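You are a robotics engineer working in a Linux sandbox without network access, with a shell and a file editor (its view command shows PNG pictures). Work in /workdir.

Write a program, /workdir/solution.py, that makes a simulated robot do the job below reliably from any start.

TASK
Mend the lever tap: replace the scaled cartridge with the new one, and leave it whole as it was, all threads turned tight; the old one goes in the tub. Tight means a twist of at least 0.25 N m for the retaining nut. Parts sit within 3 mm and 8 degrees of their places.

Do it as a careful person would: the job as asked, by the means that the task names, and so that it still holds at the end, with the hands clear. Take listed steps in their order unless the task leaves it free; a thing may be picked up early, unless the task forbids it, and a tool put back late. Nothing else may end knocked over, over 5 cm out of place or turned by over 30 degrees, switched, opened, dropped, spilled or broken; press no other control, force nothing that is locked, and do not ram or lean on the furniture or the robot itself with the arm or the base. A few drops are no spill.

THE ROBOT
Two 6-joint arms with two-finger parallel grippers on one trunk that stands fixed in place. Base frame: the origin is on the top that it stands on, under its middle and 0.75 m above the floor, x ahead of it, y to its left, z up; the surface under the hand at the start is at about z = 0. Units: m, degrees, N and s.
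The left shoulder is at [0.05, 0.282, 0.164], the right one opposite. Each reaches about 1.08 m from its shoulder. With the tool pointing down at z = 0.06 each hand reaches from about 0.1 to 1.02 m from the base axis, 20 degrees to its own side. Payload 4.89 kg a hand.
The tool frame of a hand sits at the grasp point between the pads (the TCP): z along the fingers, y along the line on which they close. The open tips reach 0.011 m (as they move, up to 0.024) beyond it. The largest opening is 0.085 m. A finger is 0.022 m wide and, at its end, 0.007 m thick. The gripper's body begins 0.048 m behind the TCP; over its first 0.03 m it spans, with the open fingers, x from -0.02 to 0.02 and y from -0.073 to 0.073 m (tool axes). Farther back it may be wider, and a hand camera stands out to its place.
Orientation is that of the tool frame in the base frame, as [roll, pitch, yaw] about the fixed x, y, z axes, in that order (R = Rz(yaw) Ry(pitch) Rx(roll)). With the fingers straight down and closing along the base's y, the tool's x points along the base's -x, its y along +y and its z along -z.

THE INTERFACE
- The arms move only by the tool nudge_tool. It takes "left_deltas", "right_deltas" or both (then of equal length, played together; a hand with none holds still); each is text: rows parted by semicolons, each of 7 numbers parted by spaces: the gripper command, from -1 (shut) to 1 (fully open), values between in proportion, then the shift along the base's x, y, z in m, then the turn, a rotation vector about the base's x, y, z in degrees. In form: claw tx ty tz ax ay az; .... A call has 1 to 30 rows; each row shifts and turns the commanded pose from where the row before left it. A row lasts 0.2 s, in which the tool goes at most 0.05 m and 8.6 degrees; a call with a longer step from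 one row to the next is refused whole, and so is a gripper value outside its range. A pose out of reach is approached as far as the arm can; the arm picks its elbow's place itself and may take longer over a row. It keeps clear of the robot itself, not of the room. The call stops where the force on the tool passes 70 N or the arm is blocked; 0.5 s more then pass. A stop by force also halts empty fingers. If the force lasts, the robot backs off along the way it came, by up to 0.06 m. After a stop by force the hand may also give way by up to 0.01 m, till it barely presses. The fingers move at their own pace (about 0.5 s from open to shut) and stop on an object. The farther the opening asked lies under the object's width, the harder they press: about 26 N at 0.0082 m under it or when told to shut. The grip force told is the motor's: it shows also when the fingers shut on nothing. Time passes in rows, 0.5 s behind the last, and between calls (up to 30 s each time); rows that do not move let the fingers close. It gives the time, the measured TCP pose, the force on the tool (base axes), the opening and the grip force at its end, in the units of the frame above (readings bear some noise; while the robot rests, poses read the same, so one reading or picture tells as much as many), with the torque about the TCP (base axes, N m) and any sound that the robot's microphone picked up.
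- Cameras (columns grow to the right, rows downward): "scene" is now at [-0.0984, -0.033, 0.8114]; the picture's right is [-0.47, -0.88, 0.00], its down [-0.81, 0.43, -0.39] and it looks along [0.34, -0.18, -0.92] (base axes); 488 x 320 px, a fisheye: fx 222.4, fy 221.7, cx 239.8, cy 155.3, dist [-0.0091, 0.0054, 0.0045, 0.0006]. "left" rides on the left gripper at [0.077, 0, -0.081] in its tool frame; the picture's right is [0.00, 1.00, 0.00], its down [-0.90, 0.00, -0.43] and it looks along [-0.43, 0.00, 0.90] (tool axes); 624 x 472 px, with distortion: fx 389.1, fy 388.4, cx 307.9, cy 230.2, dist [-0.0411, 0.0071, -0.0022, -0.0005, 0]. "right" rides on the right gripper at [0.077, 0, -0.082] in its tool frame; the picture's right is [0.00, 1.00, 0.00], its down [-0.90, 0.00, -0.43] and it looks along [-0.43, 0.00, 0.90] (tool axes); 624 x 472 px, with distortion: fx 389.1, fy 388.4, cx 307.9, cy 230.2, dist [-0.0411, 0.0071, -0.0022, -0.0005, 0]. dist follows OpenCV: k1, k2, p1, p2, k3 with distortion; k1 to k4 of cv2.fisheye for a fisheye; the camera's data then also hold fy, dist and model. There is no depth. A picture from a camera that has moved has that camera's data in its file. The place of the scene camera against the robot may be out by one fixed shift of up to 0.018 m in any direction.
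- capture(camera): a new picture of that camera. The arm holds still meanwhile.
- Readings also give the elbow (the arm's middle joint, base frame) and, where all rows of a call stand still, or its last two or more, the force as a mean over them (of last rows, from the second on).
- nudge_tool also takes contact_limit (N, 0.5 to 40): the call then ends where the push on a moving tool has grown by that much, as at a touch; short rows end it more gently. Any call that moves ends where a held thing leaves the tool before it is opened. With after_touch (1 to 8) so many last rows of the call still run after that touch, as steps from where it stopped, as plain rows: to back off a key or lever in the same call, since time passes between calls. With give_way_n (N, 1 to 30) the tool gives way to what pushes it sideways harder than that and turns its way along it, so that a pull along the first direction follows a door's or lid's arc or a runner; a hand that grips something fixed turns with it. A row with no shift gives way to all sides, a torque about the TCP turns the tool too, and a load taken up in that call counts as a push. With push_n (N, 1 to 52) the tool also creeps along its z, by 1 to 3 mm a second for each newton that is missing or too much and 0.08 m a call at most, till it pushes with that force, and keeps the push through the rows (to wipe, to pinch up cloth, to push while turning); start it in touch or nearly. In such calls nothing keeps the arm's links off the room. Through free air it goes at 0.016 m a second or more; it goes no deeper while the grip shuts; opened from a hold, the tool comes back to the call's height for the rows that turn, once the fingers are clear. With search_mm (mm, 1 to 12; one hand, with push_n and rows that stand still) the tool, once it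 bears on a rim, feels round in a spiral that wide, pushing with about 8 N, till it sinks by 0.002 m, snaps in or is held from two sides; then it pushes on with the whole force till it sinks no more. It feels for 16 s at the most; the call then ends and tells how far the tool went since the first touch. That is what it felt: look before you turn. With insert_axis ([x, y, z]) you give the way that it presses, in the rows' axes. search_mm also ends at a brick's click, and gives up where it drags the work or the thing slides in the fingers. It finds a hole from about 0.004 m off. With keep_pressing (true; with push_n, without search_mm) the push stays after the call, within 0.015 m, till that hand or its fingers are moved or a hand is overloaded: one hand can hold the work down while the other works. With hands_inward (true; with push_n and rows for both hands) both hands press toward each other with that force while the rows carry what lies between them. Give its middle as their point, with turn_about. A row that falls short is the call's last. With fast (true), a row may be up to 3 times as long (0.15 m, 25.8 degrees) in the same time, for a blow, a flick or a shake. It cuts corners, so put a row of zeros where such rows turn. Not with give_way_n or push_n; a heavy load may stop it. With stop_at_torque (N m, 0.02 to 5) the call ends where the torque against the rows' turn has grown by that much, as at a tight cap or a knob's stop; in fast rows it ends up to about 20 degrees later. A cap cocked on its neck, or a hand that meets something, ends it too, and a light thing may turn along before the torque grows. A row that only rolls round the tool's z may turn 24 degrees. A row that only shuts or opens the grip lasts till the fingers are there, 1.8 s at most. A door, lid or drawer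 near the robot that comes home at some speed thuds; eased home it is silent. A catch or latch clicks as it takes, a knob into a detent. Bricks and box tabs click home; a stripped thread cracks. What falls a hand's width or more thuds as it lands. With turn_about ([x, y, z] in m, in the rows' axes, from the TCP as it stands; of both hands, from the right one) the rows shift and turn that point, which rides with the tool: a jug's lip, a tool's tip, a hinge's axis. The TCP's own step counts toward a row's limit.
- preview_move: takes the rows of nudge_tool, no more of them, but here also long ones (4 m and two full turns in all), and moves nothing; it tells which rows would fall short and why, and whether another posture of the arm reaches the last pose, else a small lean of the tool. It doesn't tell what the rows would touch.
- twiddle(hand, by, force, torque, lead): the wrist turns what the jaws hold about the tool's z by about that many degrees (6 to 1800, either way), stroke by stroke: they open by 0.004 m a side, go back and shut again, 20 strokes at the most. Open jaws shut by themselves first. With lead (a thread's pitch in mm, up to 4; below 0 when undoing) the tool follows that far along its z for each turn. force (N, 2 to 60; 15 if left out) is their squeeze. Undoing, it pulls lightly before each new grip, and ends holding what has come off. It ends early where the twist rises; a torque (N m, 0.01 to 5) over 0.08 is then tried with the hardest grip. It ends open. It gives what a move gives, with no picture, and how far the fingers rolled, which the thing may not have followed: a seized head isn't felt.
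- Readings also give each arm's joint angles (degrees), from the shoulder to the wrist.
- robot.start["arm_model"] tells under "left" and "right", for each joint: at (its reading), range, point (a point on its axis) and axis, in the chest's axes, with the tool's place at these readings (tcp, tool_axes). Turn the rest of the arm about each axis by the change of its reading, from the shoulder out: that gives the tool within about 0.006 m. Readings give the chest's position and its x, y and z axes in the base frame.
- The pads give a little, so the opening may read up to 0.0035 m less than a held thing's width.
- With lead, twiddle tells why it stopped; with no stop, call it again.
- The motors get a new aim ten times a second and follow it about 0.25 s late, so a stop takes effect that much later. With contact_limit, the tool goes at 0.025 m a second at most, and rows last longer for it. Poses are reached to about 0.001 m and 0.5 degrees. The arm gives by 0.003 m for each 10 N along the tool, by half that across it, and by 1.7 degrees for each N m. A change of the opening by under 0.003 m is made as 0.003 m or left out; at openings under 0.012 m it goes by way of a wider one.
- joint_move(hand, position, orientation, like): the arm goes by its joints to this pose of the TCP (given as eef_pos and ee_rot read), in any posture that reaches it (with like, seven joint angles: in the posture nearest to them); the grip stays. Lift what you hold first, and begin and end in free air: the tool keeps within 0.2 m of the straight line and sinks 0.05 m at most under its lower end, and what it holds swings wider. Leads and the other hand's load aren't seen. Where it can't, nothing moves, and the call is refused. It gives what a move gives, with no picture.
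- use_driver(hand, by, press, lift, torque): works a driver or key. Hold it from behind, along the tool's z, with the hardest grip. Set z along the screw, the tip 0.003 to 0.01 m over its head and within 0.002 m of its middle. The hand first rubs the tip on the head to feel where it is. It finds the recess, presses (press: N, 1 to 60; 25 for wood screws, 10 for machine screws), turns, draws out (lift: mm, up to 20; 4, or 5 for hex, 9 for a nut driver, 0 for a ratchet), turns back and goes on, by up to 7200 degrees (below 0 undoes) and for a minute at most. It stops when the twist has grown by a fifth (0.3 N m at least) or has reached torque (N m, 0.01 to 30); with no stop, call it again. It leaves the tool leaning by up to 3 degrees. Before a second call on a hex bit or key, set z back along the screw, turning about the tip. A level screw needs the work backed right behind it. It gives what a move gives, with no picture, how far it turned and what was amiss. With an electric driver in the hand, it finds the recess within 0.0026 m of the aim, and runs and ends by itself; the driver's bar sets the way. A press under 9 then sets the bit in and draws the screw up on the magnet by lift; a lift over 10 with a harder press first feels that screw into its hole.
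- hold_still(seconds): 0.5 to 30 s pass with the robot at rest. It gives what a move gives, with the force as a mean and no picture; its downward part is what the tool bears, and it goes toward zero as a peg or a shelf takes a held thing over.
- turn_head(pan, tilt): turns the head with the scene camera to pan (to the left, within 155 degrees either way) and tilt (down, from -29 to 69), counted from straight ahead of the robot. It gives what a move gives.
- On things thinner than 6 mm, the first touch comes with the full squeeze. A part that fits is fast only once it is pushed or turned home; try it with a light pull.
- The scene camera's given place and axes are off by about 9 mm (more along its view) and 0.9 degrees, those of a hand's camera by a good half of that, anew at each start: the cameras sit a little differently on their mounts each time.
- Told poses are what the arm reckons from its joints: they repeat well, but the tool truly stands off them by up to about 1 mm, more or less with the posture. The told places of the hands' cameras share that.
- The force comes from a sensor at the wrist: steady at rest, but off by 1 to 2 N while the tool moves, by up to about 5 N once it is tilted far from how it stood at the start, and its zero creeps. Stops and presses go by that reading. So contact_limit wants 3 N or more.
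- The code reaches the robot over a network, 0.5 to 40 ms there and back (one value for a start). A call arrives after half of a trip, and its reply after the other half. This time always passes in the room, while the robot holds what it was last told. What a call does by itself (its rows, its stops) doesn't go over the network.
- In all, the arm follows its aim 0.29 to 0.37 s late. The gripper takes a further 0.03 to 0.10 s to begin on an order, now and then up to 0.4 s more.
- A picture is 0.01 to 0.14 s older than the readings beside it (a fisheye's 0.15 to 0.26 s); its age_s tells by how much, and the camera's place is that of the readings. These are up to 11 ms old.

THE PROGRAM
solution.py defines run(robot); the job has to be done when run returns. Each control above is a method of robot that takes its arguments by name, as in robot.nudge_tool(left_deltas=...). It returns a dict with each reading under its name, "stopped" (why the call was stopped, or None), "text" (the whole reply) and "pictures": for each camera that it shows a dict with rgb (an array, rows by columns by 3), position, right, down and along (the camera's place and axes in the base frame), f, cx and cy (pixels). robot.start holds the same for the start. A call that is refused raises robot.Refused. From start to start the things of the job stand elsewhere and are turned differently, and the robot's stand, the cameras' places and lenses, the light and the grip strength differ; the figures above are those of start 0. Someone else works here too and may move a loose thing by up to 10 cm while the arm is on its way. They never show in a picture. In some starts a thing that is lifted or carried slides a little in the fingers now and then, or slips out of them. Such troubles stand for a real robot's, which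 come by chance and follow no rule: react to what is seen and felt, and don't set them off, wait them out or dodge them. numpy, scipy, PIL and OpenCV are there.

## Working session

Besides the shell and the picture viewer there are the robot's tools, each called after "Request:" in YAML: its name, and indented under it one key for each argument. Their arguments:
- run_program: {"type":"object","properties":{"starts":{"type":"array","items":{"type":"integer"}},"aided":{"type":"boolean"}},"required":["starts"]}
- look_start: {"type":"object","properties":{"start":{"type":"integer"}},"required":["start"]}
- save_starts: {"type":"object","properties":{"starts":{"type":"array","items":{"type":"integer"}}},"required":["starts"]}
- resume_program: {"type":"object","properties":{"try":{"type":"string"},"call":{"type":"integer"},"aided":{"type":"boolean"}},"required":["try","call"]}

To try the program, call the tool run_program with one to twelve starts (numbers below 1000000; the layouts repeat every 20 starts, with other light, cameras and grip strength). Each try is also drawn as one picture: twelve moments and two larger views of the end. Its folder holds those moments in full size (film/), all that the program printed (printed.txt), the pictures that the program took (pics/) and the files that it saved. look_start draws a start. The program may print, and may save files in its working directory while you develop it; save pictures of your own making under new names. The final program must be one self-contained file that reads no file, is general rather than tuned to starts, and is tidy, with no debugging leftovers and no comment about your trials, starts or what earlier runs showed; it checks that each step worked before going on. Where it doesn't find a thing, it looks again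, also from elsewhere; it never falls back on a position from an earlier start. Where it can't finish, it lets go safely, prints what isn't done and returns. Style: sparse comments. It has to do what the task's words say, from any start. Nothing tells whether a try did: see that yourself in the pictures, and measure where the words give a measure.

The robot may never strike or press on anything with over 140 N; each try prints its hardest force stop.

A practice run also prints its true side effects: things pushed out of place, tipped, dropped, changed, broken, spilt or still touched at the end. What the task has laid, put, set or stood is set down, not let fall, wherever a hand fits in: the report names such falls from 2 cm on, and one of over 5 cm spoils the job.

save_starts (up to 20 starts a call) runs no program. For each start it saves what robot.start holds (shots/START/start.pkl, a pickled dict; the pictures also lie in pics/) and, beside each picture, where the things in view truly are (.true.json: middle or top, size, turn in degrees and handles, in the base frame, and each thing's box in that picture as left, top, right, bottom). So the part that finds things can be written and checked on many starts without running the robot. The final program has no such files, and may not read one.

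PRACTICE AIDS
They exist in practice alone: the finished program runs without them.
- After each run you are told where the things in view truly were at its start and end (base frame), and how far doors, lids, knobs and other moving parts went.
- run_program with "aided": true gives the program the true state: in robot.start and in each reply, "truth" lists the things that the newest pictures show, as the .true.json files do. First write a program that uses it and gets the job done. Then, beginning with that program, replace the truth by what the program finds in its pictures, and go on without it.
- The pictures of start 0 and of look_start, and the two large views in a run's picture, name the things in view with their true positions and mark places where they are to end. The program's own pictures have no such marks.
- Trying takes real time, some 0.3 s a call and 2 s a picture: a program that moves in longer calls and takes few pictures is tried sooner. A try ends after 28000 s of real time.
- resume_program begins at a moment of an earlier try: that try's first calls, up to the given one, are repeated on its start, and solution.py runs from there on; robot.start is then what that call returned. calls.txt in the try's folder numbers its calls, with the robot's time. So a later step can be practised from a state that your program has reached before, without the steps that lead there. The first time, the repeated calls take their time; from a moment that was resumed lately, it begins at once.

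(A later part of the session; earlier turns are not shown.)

```bash
cd /workdir; mkdir -p v; python3 -c "
import cv2,numpy as np
ims=[cv2.imread(f'shots/{s}/pics/000_scene.png') for s in range(20)]
print([i.shape for i in ims])
ims=[cv2.resize(i,(488,320)) for i in ims]
cv2.imwrite('v/a.png',np.vstack([np.hstack(ims[r*4:r*4+4]) for r in range(5)]))
"
```

```text
[(320, 488, 3), (320, 488, 3), (320, 488, 3), (320, 488, 3), (320, 488, 3), (320, 488, 3), (320, 488, 3), (320, 488, 3), (320, 488, 3), (320, 488, 3), (320, 488, 3), (320, 488, 3), (320, 488, 3), (320, 488, 3), (320, 488, 3), (320, 488, 3), (320, 488, 3), (320, 488, 3), (320, 488, 3), (320, 488, 3)]
```

View /workdir/v/a.png

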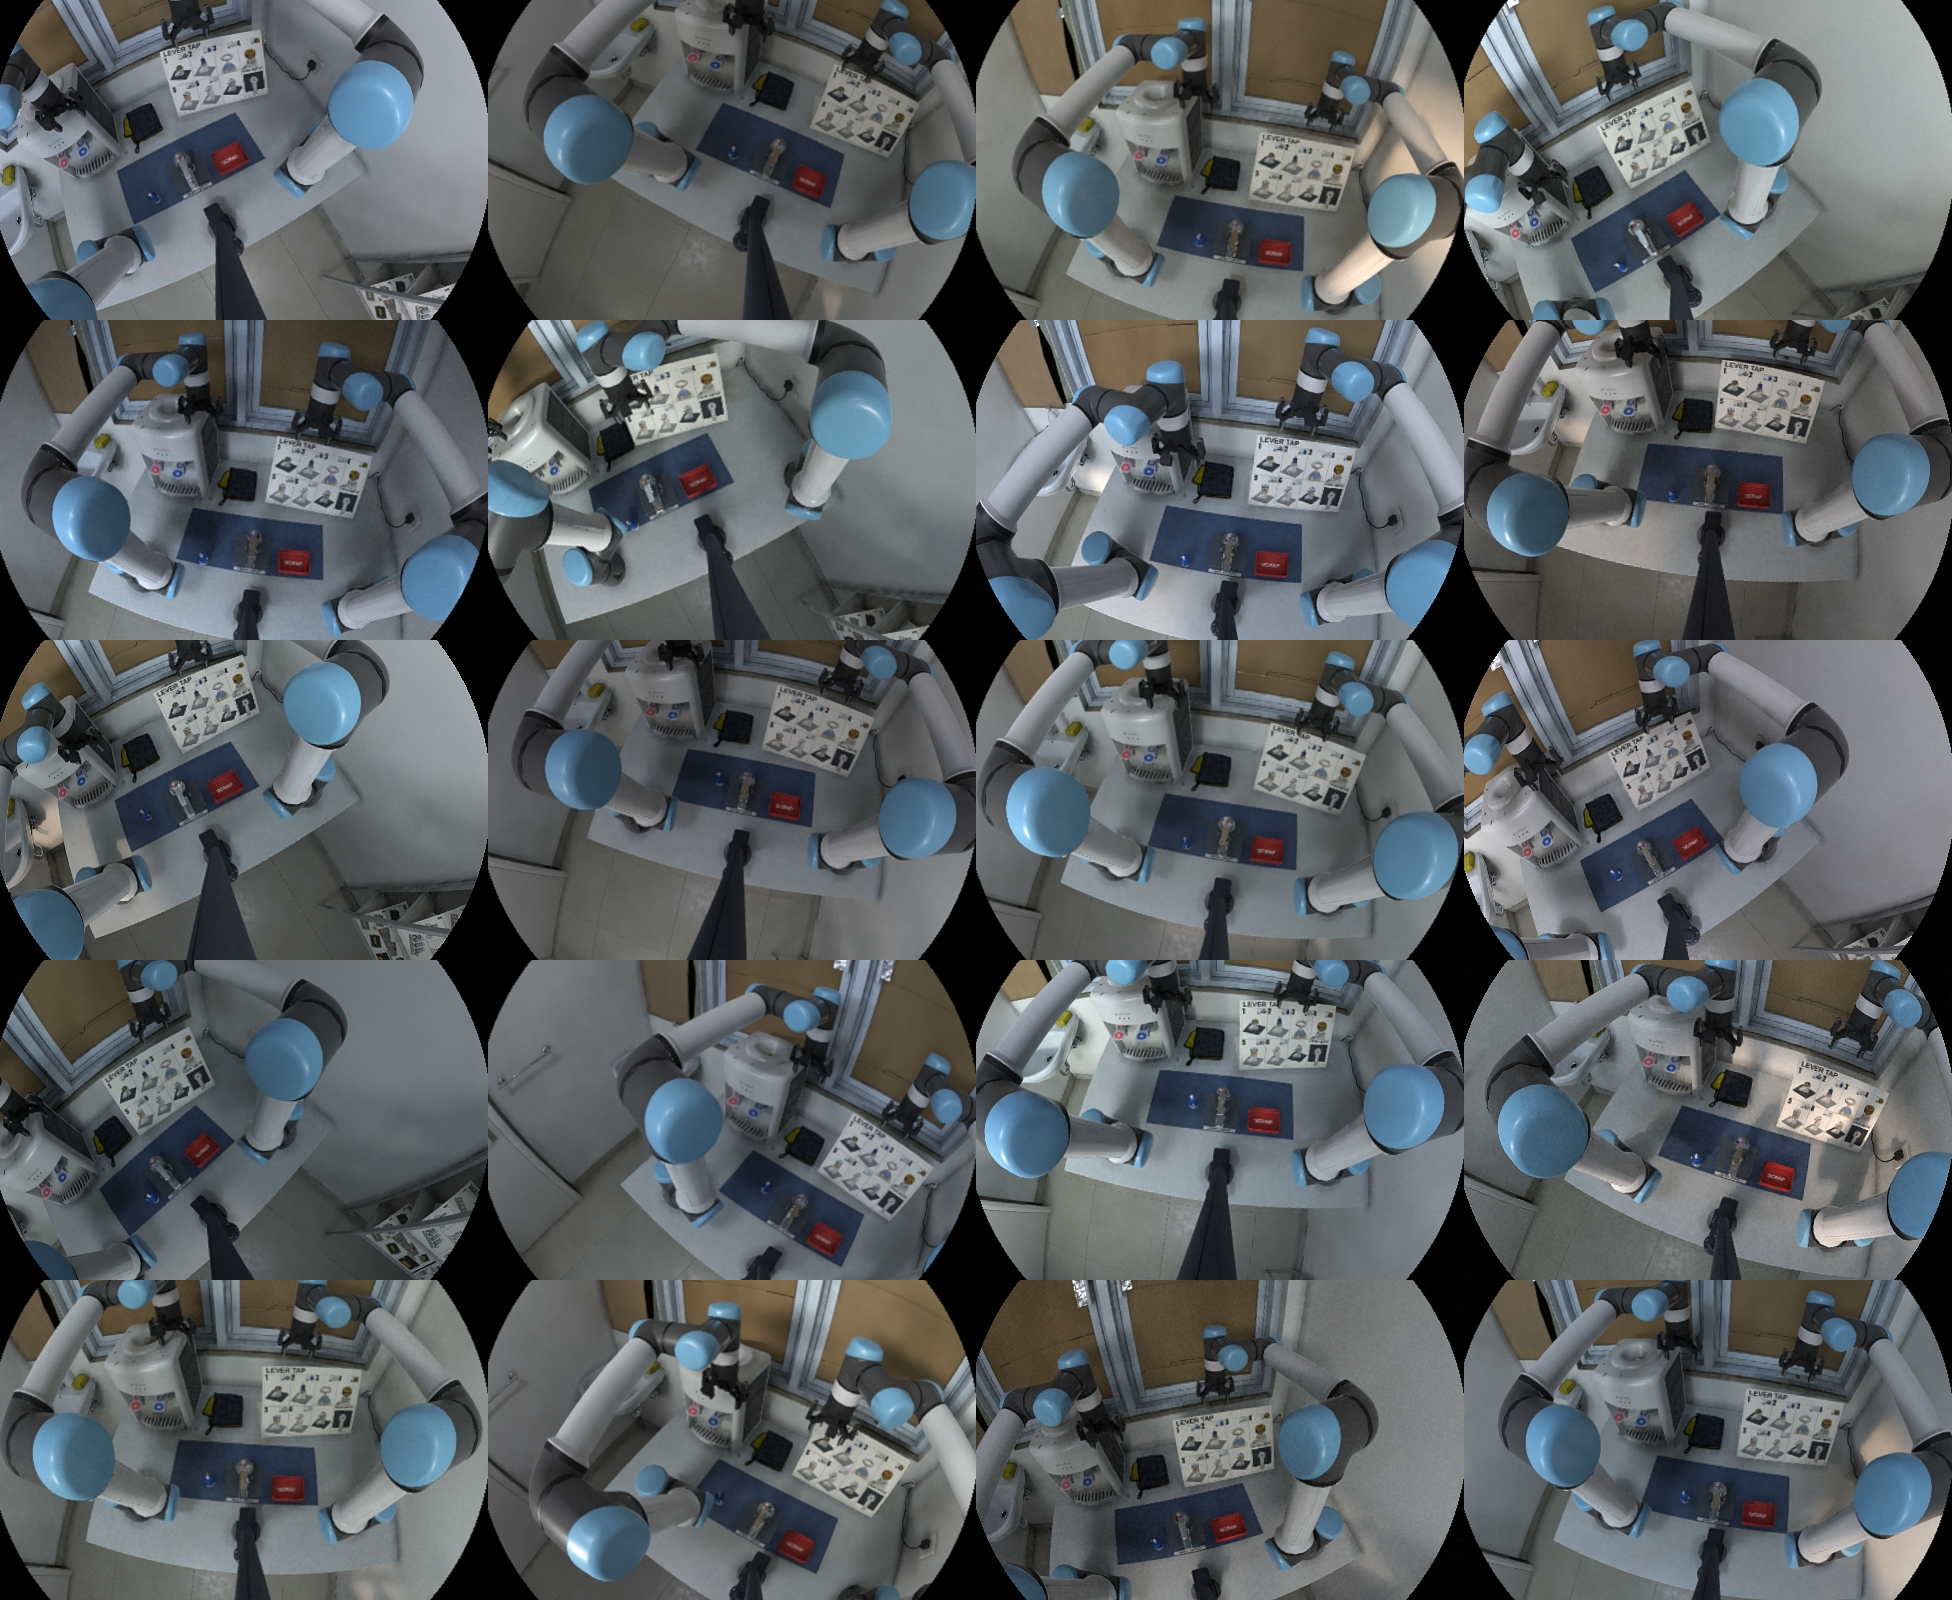

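```bash
cd /workdir; python3 -c "
import cv2,numpy as np
ims=[cv2.imread(f'shots/{s}/pics/000_right.png')[::-1,::-1] for s in range(20)]
cv2.imwrite('v/a.png',np.vstack([np.hstack([cv2.resize(i,(416,315)) for i in ims[r*4:r*4+4]]) for r in range(5)]))
"
```

```text
(no output)
```

View /workdir/v/a.png

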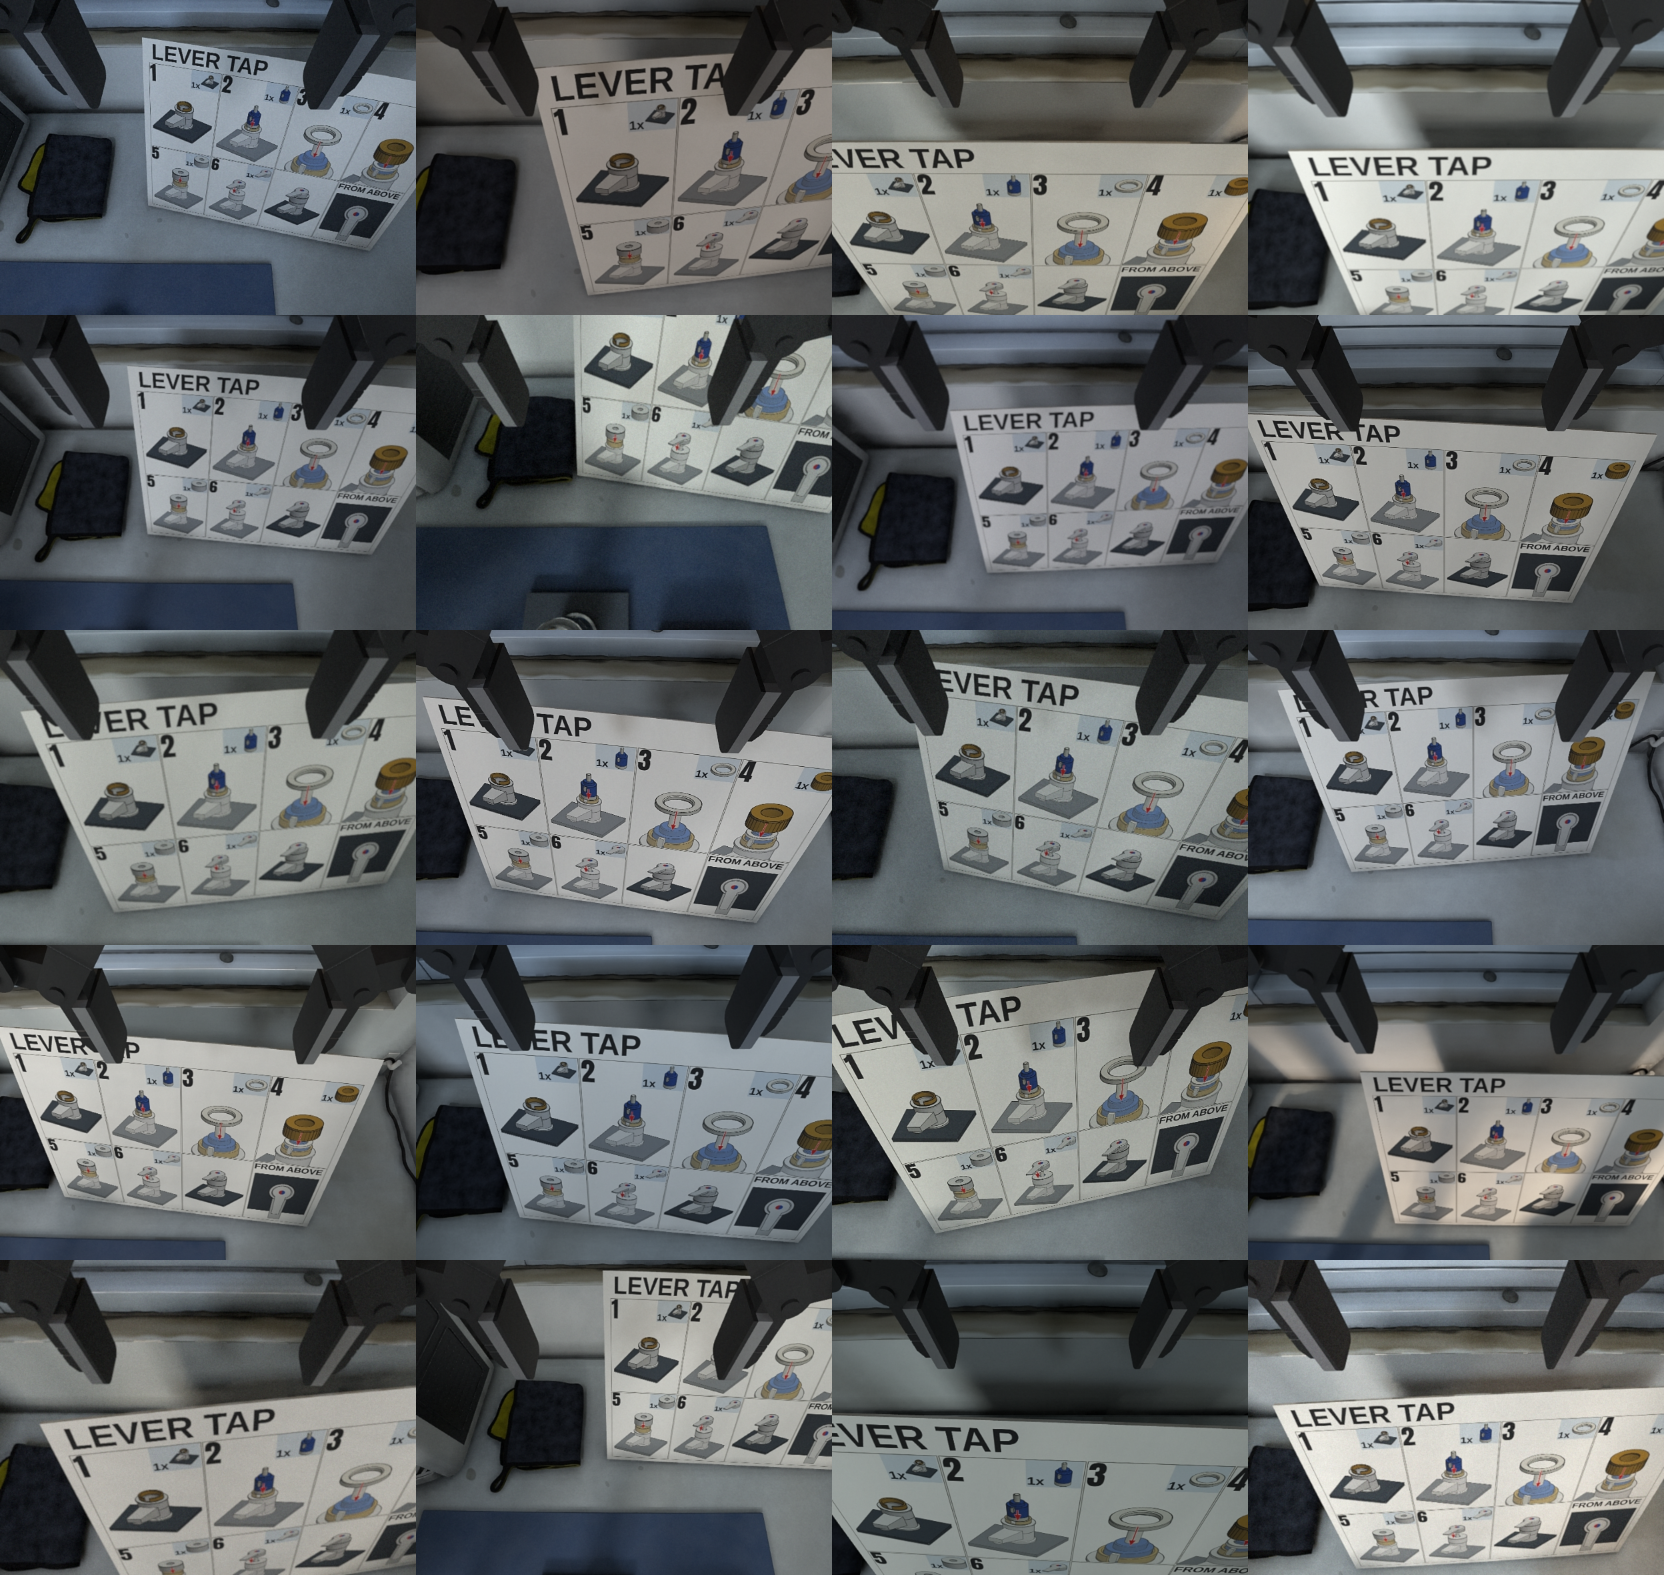

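```bash
mkdir -p /workdir/dev; cd /workdir; cat > dev/base.py <<'EOF'
import math, json, pickle
import cv2
import numpy as np
from scipy.spatial.transform import Rotation as Rot

DOWN = np.diag([-1.0, 1.0, -1.0])

def rz(d):
    return Rot.from_euler("z", d, degrees=True).as_matrix()
def ry(d):
    return Rot.from_euler("y", d, degrees=True).as_matrix()
def rx(d):
    return Rot.from_euler("x", d, degrees=True).as_matrix()

def tool(yaw=0.0, lean=0.0):
    "lean > 0 tips the fingers away from the camera's side"
    return rz(yaw) @ ry(-lean) @ DOWN

class Arm:
    def __init__(self, robot, side, shared):
        self.robot, self.side, self.sh = robot, side, shared
        self.claw = 1.0 if self.gap > 0.08 else -1.0
    @property
    def r(self): return self.sh['r']
    @property
    def pos(self): return np.array(self.r[self.side + "_eef_pos"])
    @property
    def rot(self): return Rot.from_euler("xyz", self.r[self.side + "_ee_rot"], degrees=True).as_matrix()
    @property
    def yaw(self):
        m = self.rot @ DOWN
        return math.degrees(math.atan2(m[1,0], m[0,0]))
    @property
    def gap(self): return self.r[self.side + "_finger_gap"]
    @property
    def force(self): return np.array(self.r[self.side + "_wrist_force"])
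    @property
    def torque(self): return np.array(self.r[self.side + "_ft_torque"])
    def log(self, tag):
        r = self.r; s = self.side
        extra = [l for l in r['text'].split('\n') if not l.startswith(('left_', 'right_', 'chest', 'head', 't:'))]
        print(f"[{tag}] t={r['t']} p={r[s+'_eef_pos']} rot={r[s+'_ee_rot']} yaw={self.yaw:.1f} F={r[s+'_wrist_force']} T={r[s+'_ft_torque']} gap={r[s+'_finger_gap']} gf={r[s+'_finger_force']} j6={r[s+'_joint angles'][-1]} stop={r['stopped']} {extra}")
    def rows(self, rows, tag='', **kw):
        txt = "; ".join(" ".join(f"{v:.6f}" for v in row) for row in rows)
        self.sh['r'] = self.robot.nudge_tool(**{self.side + "_deltas": txt}, **kw)
        self.log(tag)
        return self.r
    def shift(self, d=(0,0,0), turn=(0,0,0), step=0.04, astep=8.0, tag='shift', still=0, **kw):
        d = np.array(d, float); turn = np.array(turn, float)
        n = max(1, math.ceil(np.linalg.norm(d) / step - 1e-9), math.ceil(np.linalg.norm(turn) / astep - 1e-9))
        row = [self.claw, *(d / n), *(turn / n)]
        rows = [row] * n + [[self.claw, 0,0,0,0,0,0]] * still
        while rows:
            r = self.rows(rows[:30], tag, **kw)
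            rows = rows[30:]
            if r['stopped']: break
        return r
    def goto(self, p, R=None, tag='goto', **kw):
        turn = (0,0,0) if R is None else Rot.from_matrix(R @ self.rot.T).as_rotvec(degrees=True)
        return self.shift(np.array(p) - self.pos, turn, tag=tag, **kw)
    def grip(self, gap, tag='grip'):
        self.claw = float(np.clip(gap / 0.085 * 2 - 1, -1, 1))
        return self.rows([[self.claw,0,0,0,0,0,0]], tag)
    def call(self, name, **kw):
        self.sh['r'] = getattr(self.robot, name)(**kw)
        self.log(name)
        return self.r
    def snap(self, name=None, cam=None):
        cam = cam or self.side
        r = self.robot.capture(camera=cam)
        p = r['pictures'][cam]
        if name:
            pickle.dump(dict(p, tcp=self.pos, rot=self.rot, truth=r.get('truth')), open(name + '.pkl', 'wb'))
        return p
    def look(self, target, yaw, elev, dist, name=None):
        "camera looks at target along heading yaw, elev degrees below the level"
        R = tool(yaw, 64.5 - elev)
        along = R @ np.array([-0.43, 0, 0.903])
        p = np.array(target) - dist * along - R @ np.array([0.077, 0, -0.081])
        self.goto(p, R, tag='look')
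        return self.snap(name)

def arms(robot):
    sh = {'r': robot.start}
    return Arm(robot, 'left', sh), Arm(robot, 'right', sh)
EOF
cat > dev/e1.py <<'EOF'
def run(robot):
    L, R = arms(robot)
    tap = np.array([0.26, 0.02, 0.09])
    R.goto([0.33, -0.26, 0.36], tool(0))
    print(R.r['text']); print(R.r.keys(), list(R.r['pictures']))
    for i, (y, z, x) in enumerate([(-0.16, 0.17, 0.60), (-0.26, 0.17, 0.58), (-0.36, 0.17, 0.56), (-0.38, 0.07, 0.50), (-0.28, 0.07, 0.52), (-0.17, 0.07, 0.54)]):
        R.look([x, y, z], -12, 38, 0.23, f'leaf{i}')
    R.goto([0.3, -0.15, 0.3], tool(0))
    R.look(tap, 0, 80, 0.30, 'tap0')
    R.look(tap, 0, 80, 0.22, 'tap1')
    R.look(tap, 45, 50, 0.22, 'tap2')
    R.look(tap, 90, 50, 0.22, 'tap3')
    R.look(tap, 90, 20, 0.22, 'tap4')
    R.goto([0.25, -0.05, 0.3], tool(90))
    c = np.array([0.212, 0.178, 0.04])
    L.goto([0.35, 0.33, 0.42], tool(0))
    R.look(c, 90, 70, 0.25, 'car0')
    R.look(c, 60, 64, 0.19, 'car1')
    R.look(c, 0, 64, 0.19, 'car2')
    R.look(c, -45, 64, 0.19, 'car3')
    R.shift([0,0,0.1])
EOF
cat > mk.sh <<'EOF'
#!/bin/bash
cat /workdir/dev/base.py /workdir/dev/$1.py > /workdir/solution.py
EOF
chmod +x mk.sh; ./mk.sh e1
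```

```text
(no output)
```

Request:
run_program:
  starts: [0]
  aided: true

```text
start 0: the program ran to its end; ended at 33 s after 35 calls; force stops 0; side effects: none; picture: runs/002_start0/film.png
truly, at the start (base frame, m): new cartridge middle [0.212, 0.178, 0.041], turned -21.0 degrees; shroud middle [0.26, 0.02, 0.094], turned -90.0 degrees; tap lever middle [0.229, 0.02, 0.124], turned -90.0 degrees; scrap tray top [0.22, -0.145, 0.009], turned -90.0 degrees; blue cold water paddle middle [0.45, 0.348, 0.2], turned to -0.0 degrees (shut 0.0, open 20.0); bottle seat middle [0.613, 0.396, 0.353], turned -92.0 degrees; red hot water paddle middle [0.454, 0.451, 0.2], turned to -0.0 degrees (shut 0.0, open 20.0); water dispenser middle [0.59, 0.397, 0.193], turned -92.0 degrees; leaflet middle [0.567, -0.266, 0.133], turned -102.0 degrees; drip tray grille middle [0.482, 0.402, 0.028], turned -92.0 degrees; drip tray middle [0.482, 0.402, 0.019], turned -92.0 degrees; grey and yellow cloth middle [0.573, 0.123, 0.011], its own corners [[0.491, 0.19, 0.003], [0.442, 0.195, 0.003], [0.55, 0.228, 0.003], [0.482, 0.155, 0.008]], 32% lying open
truly, at the end (base frame, m): new cartridge middle [0.212, 0.178, 0.041], turned -21.0 degrees; shroud middle [0.26, 0.02, 0.094], turned -90.0 degrees; tap lever middle [0.229, 0.02, 0.124], turned -90.0 degrees; scrap tray top [0.22, -0.145, 0.009], turned -90.0 degrees; blue cold water paddle middle [0.45, 0.348, 0.2], turned to -0.0 degrees (shut 0.0, open 20.0); lever tap middle [0.235, 0.02, 0.048], turned -90.0 degrees; red hot water paddle middle [0.454, 0.451, 0.2], turned to -0.0 degrees (shut 0.0, open 20.0); bottle seat middle [0.613, 0.396, 0.353], turned -92.0 degrees; lever tap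 kit board middle [0.285, 0.02, 0.003], turned -90.0 degrees; water dispenser middle [0.59, 0.397, 0.193], turned -92.0 degrees; tub middle [0.22, -0.145, 0.02], turned -90.0 degrees; drip tray grille middle [0.482, 0.402, 0.028], turned -92.0 degrees; drip tray middle [0.482, 0.402, 0.019], turned -92.0 degrees; grey and yellow cloth middle [0.573, 0.123, 0.011], its own corners [[0.491, 0.19, 0.003], [0.442, 0.195, 0.003], [0.55, 0.228, 0.003], [0.482, 0.155, 0.008]], 32% lying open
truly, parts that move: blue cold water paddle turns from 0 (shut) to 20 (open) degrees: -0 at the start, -0 to -0 on the way, -0 at the end; red hot water paddle turns from 0 (shut) to 20 (open) degrees: -0 at the start, -0 to -0 on the way, -0 at the end
 joints allow a turn about the tool's z of: [130.0, -210.0]"]
[look] t=15.2 p=[0.2746, 0.0197, 0.2086] rot=[180.0, -16.0, -179.9] yaw=0.1 F=[-0.5, -1.1, 0.6] T=[0.14, -0.04, -0.02] gap=0.0853 gf=0.2 j6=41.3 stop=None ["right joints allow a turn about the tool's z of: [130.0, -210.0]"]
[look] t=17.4 p=[0.227, -0.0128, 0.1999] rot=[179.7, 14.8, -135.3] yaw=44.7 F=[0.3, 0.6, 0.4] T=[-0.09, 0.04, 0.02] gap=0.0853 gf=0.2 j6=5.8 stop=None ["right joints allow a turn about the tool's z of: [170.0, -180.0]"]
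[look] t=19.3 p=[0.2599, -0.0267, 0.1986] rot=[-180.0, 14.8, -90.0] yaw=90.0 F=[-1.1, 0.0, 0.6] T=[-0.04, -0.13, 0.01] gap=0.0853 gf=0.2 j6=-50.4 stop=None ["right joints allow a turn about the tool's z of: [220.0, -120.0]"]
[look] t=20.8 p=[0.2594, -0.0747, 0.1617] rot=[-179.8, 44.4, -89.7] yaw=90.3 F=[-0.8, -1.2, 2.6] T=[-0.16, -0.09, -0.03] gap=0.0853 gf=0.0 j6=-74.8 stop=None ["right joints allow a turn about the tool's z of: [250.0, -100.0]"]
[goto] t=22.8 p=[0.2503, -0.0502, 0.3008] rot=[-179.5, -0.2, -90.0] yaw=90.0 F=[0.1, 0.4, -0.2] T=[-0.06, 0.02, 0.0] gap=0.0853 gf=0.1 j6=-45.8 stop=None ["right joints allow a turn about the tool's z of: [220.0, -130.0]"]
[goto] t=24.1 p=[0.3499, 0.3294, 0.4197] rot=[-179.9, 0.1, 180.0] yaw=-0.0 F=[0.3, 0.4, 0.4] T=[-0.04, 0.05, 0.01] gap=0.0853 gf=0.1 j6=-9.0 stop=None ["left joints allow a turn about the tool's z of: [160.0, -180.0]"]
[look] t=26.2 p=[0.2115, 0.161, 0.1869] rot=[179.6, -5.6, -90.0] yaw=90.0 F=[0.3, 0.3, -0.4] T=[-0.06, 0.06, 0.0] gap=0.0853 gf=0.0 j6=-26.5 stop=None ["right joints allow a turn about the tool's z of: [200.0, -140.0]"]
[look] t=27.7 p=[0.2099, 0.1734, 0.1305] rot=[179.9, 0.4, -119.9] yaw=60.1 F=[0.0, 0.5, 0.4] T=[-0.08, 0.01, 0.0] gap=0.0853 gf=0.0 j6=3.1 stop=None ["right joints allow a turn about the tool's z of: [170.0, -170.0]"]
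[look] t=30.0 p=[0.2064, 0.1781, 0.1304] rot=[-179.7, 0.5, 179.8] yaw=-0.2 F=[-0.1, 0.4, -0.3] T=[-0.04, 0.0, 0.03] gap=0.0853 gf=0.0 j6=64.1 stop=None ["right joints allow a turn about the tool's z of: [110.0, -240.0]"]
[look] t=32.0 p=[0.2082, 0.1818, 0.1307] rot=[-179.9, 0.6, 135.0] yaw=-45.0 F=[0.0, 0.0, 0.2] T=[-0.03, 0.02, 0.0] gap=0.0853 gf=0.1 j6=108.9 stop=None ["right joints allow a turn about the tool's z of: [60.0, -280.0]"]
[shift] t=33.3 p=[0.2082, 0.1816, 0.2304] rot=[180.0, 0.5, 135.1] yaw=-44.9 F=[0.2, 0.0, -0.2] T=[-0.03, 0.03, 0.0] gap=0.0853 gf=0.1 j6=108.8 stop=None ["right joints allow a turn about the tool's z of: [60.0, -280.0]"]
```

```bash
cd /workdir; ls runs/002_start0 runs/002_start0/pics | head -80; head -40 runs/002_start0/printed.txt; cat > dev/mont.py <<'EOF'
import sys,pickle,cv2,numpy as np
def load(f):
    if f.endswith('.pkl'): return pickle.load(open(f,'rb'))['rgb'][:,:,::-1]
    return cv2.imread(f)
import argparse
a=argparse.ArgumentParser(); a.add_argument('files',nargs='+'); a.add_argument('-c',type=int,default=3); a.add_argument('-s',type=float,default=1); a.add_argument('-o',default='/workdir/v/a.png'); a.add_argument('--crop',type=int,nargs=4); a.add_argument('--noflip',action='store_true'); a.add_argument('-g',type=float,default=1.0)
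a=a.parse_args()
ims=[]
for f in a.files:
    i=load(f)
    if a.crop: i=i[a.crop[1]:a.crop[3],a.crop[0]:a.crop[2]]
    if not a.noflip: i=i[::-1,::-1]
    i=np.ascontiguousarray(i)
    if a.g!=1: i=(255*(i/255.)**a.g).astype(np.uint8)
    i=cv2.resize(i,None,fx=a.s,fy=a.s,interpolation=cv2.INTER_CUBIC if a.s>1 else cv2.INTER_AREA)
    cv2.putText(i,'/'.join(f.split('/')[-2:])[-34:],(2,12),0,0.42,(0,255,255),1)
    ims.append(i)
h=max(i.shape[0] for i in ims); w=max(i.shape[1] for i in ims)
ims=[cv2.copyMakeBorder(i,0,h-i.shape[0],0,w-i.shape[1],0) for i in ims]
while len(ims)%a.c: ims.append(ims[0]*0)
cv2.imwrite(a.o,np.vstack([np.hstack(ims[k:k+a.c]) for k in range(0,len(ims),a.c)]))
EOF
python3 dev/mont.py runs/002_start0/leaf*.pkl; python3 dev/mont.py runs/002_start0/tap*.pkl runs/002_start0/car*.pkl -o v/b.png
```

```text
runs/002_start0:
calls.txt
car0.pkl
car1.pkl
car2.pkl
car3.pkl
film
film.png
leaf0.pkl
leaf1.pkl
leaf2.pkl
leaf3.pkl
leaf4.pkl
leaf5.pkl
pics
printed.txt
solution.py
tap0.pkl
tap1.pkl
tap2.pkl
tap3.pkl
tap4.pkl

runs/002_start0/pics:
000_left.json
000_left.png
000_right.json
000_right.png
000_scene.json
000_scene.png
003_right.json
003_right.png
006_right.json
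006_right.png
008_right.json
008_right.png
010_right.json
010_right.png
012_right.json
012_right.png
015_right.json
015_right.png
018_right.json
018_right.png
020_right.json
020_right.png
023_right.json
023_right.png
025_right.json
025_right.png
027_right.json
027_right.png
032_right.json
032_right.png
034_right.json
034_right.png
037_right.json
037_right.png
039_right.json
039_right.png
[goto] t=1.7 p=[0.3298, -0.2599, 0.3595] rot=[179.8, 0.2, -179.9] yaw=0.1 F=[0.0, 0.5, 0.3] T=[-0.09, 0.02, 0.0] gap=0.0853 gf=0.0 j6=5.2 stop=None ["right joints allow a turn about the tool's z of: [170.0, -180.0]"]
t: 1.7
left_eef_pos: [0.3971, 0.2601, 0.3921]
left_ee_rot: [-180.0, 0.0, 180.0]
left_wrist_force: [-0.1, -0.1, -0.3]
left_ft_torque: [0.01, -0.01, 0.0]
left_finger_gap: 0.0853
left_finger_force: 0.0
left_joint angles: [4.3, -18.9, 0.0, 98.9, 80.0, 90.0, 4.3]
left_elbow: [-0.078, 0.4229, 0.5659]
right_eef_pos: [0.3298, -0.2599, 0.3595]
right_ee_rot: [179.8, 0.2, -179.9]
right_wrist_force: [0.0, 0.5, 0.3]
right_ft_torque: [-0.09, 0.02, 0.0]
right_finger_gap: 0.0853
right_finger_force: 0.0
right_joint angles: [5.3, -28.7, 0.0, 109.2, 80.7, 89.8, 5.2]
right_elbow: [-0.144, -0.4321, 0.5371]
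right joints allow a turn about the tool's z of: [170.0, -180.0]
chest position: [0.0001, 0.0001, 0.1639]
chest axes: [[1.0, -0.0001, 0.0], [0.0001, 1.0, 0.0], [0.0, 0.0, 1.0]]
head pan, tilt: [-28.2, 67.1]
dict_keys(['stopped', 'text', 't', 'left_eef_pos', 'left_ee_rot', 'left_wrist_force', 'left_ft_torque', 'left_finger_gap', 'left_finger_force', 'left_joint angles', 'left_elbow', 'right_eef_pos', 'right_ee_rot', 'right_wrist_force', 'right_ft_torque', 'right_finger_gap', 'right_finger_force', 'right_joint angles', 'right_elbow', "right joints allow a turn about the tool's z of", 'chest position', 'chest axes', 'head pan, tilt', 'truth', 'pictures']) []
[look] t=3.8 p=[0.5258, -0.1443, 0.2741] rot=[-179.7, 26.0, 167.8] yaw=-12.2 F=[2.0, 2.3, 0.1] T=[-0.32, 0.24, -0.19] gap=0.0853 gf=0.1 j6=32.4 stop=None ["right joints allow a turn about the tool's z of: [140.0, -200.0]"]
[look] t=5.2 p=[0.5053, -0.2444, 0.2735] rot=[179.8, 26.8, 167.8] yaw=-12.2 F=[1.7, 2.6, -0.1] T=[-0.31, 0.24, -0.19] gap=0.0853 gf=0.1 j6=20.2 stop=None ["right joints allow a turn about the tool's z of: [150.0, -190.0]"]
[look] t=6.5 p=[0.4851, -0.3437, 0.2735] rot=[-179.9, 26.7, 168.3] yaw=-11.7 F=[1.8, 2.7, -0.1] T=[-0.34, 0.24, -0.2] gap=0.0853 gf=0.1 j6=4.7 stop=None ["right joints allow a turn about the tool's z of: [170.0, -180.0]"]
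[look] t=7.8 p=[0.4256, -0.364, 0.1737] rot=[180.0, 26.2, 168.2] yaw=-11.8 F=[1.8, 2.3, -0.3] T=[-0.28, 0.21, -0.18] gap=0.0853 gf=0.0 j6=-0.9 stop=None ["right joints allow a turn about the tool's z of: [170.0, -170.0]"]
[look] t=9.2 p=[0.4457, -0.2643, 0.1736] rot=[-179.6, 26.6, 167.7] yaw=-12.3 F=[1.6, 2.4, -0.3] T=[-0.31, 0.18, -0.18] gap=0.0853 gf=0.1 j6=19.2 stop=None ["right joints allow a turn about the tool's z of: [150.0, -190.0]"]
[look] t=10.5 p=[0.4653, -0.1542, 0.1735] rot=[179.8, 26.7, 168.0] yaw=-12.0 F=[2.1, 2.5, -0.4] T=[-0.33, 0.26, -0.19] gap=0.0853 gf=0.1 j6=34.0 stop=None ["right joints allow a turn about the tool's z of: [140.0, -200.0]"]
[goto] t=12.4 p=[0.2996, -0.1503, 0.3003] rot=[179.8, 0.3, -179.9] yaw=0.1 F=[0.1, 0.0, -0.1] T=[0.0, 0.04, -0.01] gap=0.0853 gf=0.1 j6=26.5 stop=None ["right joints allow a turn about the tool's z of: [140.0, -200.0]"]
[look] t=14.1 p=[0.2606, 0.0203, 0.2863] rot=[-179.9, -15.8, -179.9] yaw=0.1 F=[-0.6, -1.2, 0.1] T=[0.18, -0.09, -0.02] gap=0.0853 gf=0.1 j6=42.5 stop=None ["right joints allow a turn about the tool's z of: [130.0, -210.0]"]
[look] t=15.2 p=[0.2746, 0.0197, 0.2086] rot=[180.0, -16.0, -179.9] yaw=0.1 F=[-0.5, -1.1, 0.6] T=[0.14, -0.04, -0.02] gap=0.0853 gf=0.2 j6=41.3 stop=None ["right joints allow a turn about the tool's z of: [130.0, -210.0]"]
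[look] t=17.4 p=[0.227, -0.0128, 0.1999] rot=[179.7, 14.8, -135.3] yaw=44.7 F=[0.3, 0.6, 0.4] T=[-0.09, 0.04, 0.02] gap=0.0853 gf=0.2 j6=5.8 stop=None ["right joints allow a turn about the tool's z of: [170.0, -180.0]"]
[look] t=19.3 p=[0.2599, -0.0267, 0.1986] rot=[-180.0, 14.8, -90.0] yaw=90.0 F=[-1.1, 0.0, 0.6] T=[-0.04, -0.13, 0.01] gap=0.0853 gf=0.2 j6=-50.4 stop=None ["right joints allow a turn about the tool's z of: [220.0, -120.0]"]
[look] t=20.8 p=[0.2594, -0.0747, 0.1617] rot=[-179.8, 44.4, -89.7] yaw=90.3 F=[-0.8, -1.2, 2.6] T=[-0.16, -0.09, -0.03] gap=0.0853 gf=0.0 j6=-74.8 stop=None ["right joints allow a turn about the tool's z of: [250.0, -100.0]"]
[goto] t=22.8 p=[0.2503, -0.0502, 0.3008] rot=[-179.5, -0.2, -90.0] yaw=90.0 F=[0.1, 0.4, -0.2] T=[-0.06, 0.02, 0.0] gap=0.0853 gf=0.1 j6=-45.8 stop=None ["right joints allow a turn about the tool's z of: [220.0, -130.0]"]
[goto] t=24.1 p=[0.3499, 0.3294, 0.4197] rot=[-179.9, 0.1, 180.0] yaw=-0.0 F=[0.3, 0.4, 0.4] T=[-0.04, 0.05, 0.01] gap=0.0853 gf=0.1 j6=-9.0 stop=None ["left joints allow a turn about the tool's z of: [160.0, -180.0]"]
[look] t=26.2 p=[0.2115, 0.161, 0.1869] rot=[179.6, -5.6, -90.0] yaw=90.0 F=[0.3, 0.3, -0.4] T=[-0.06, 0.06, 0.0] gap=0.0853 gf=0.0 j6=-26.5 stop=None ["right joints allow a turn about the tool's z of: [200.0, -140.0]"]
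[look] t=27.7 p=[0.2099, 0.1734, 0.1305] rot=[179.9, 0.4, -119.9] yaw=60.1 F=[0.0, 0.5, 0.4] T=[-0.08, 0.01, 0.0] gap=0.0853 gf=0.0 j6=3.1 stop=None ["right joints allow a turn about the tool's z of: [170.0, -170.0]"]
[look] t=30.0 p=[0.2064, 0.1781, 0.1304] rot=[-179.7, 0.5, 179.8] yaw=-0.2 F=[-0.1, 0.4, -0.3] T=[-0.04, 0.0, 0.03] gap=0.0853 gf=0.0 j6=64.1 stop=None ["right joints allow a turn about the tool's z of: [110.0, -240.0]"]
```

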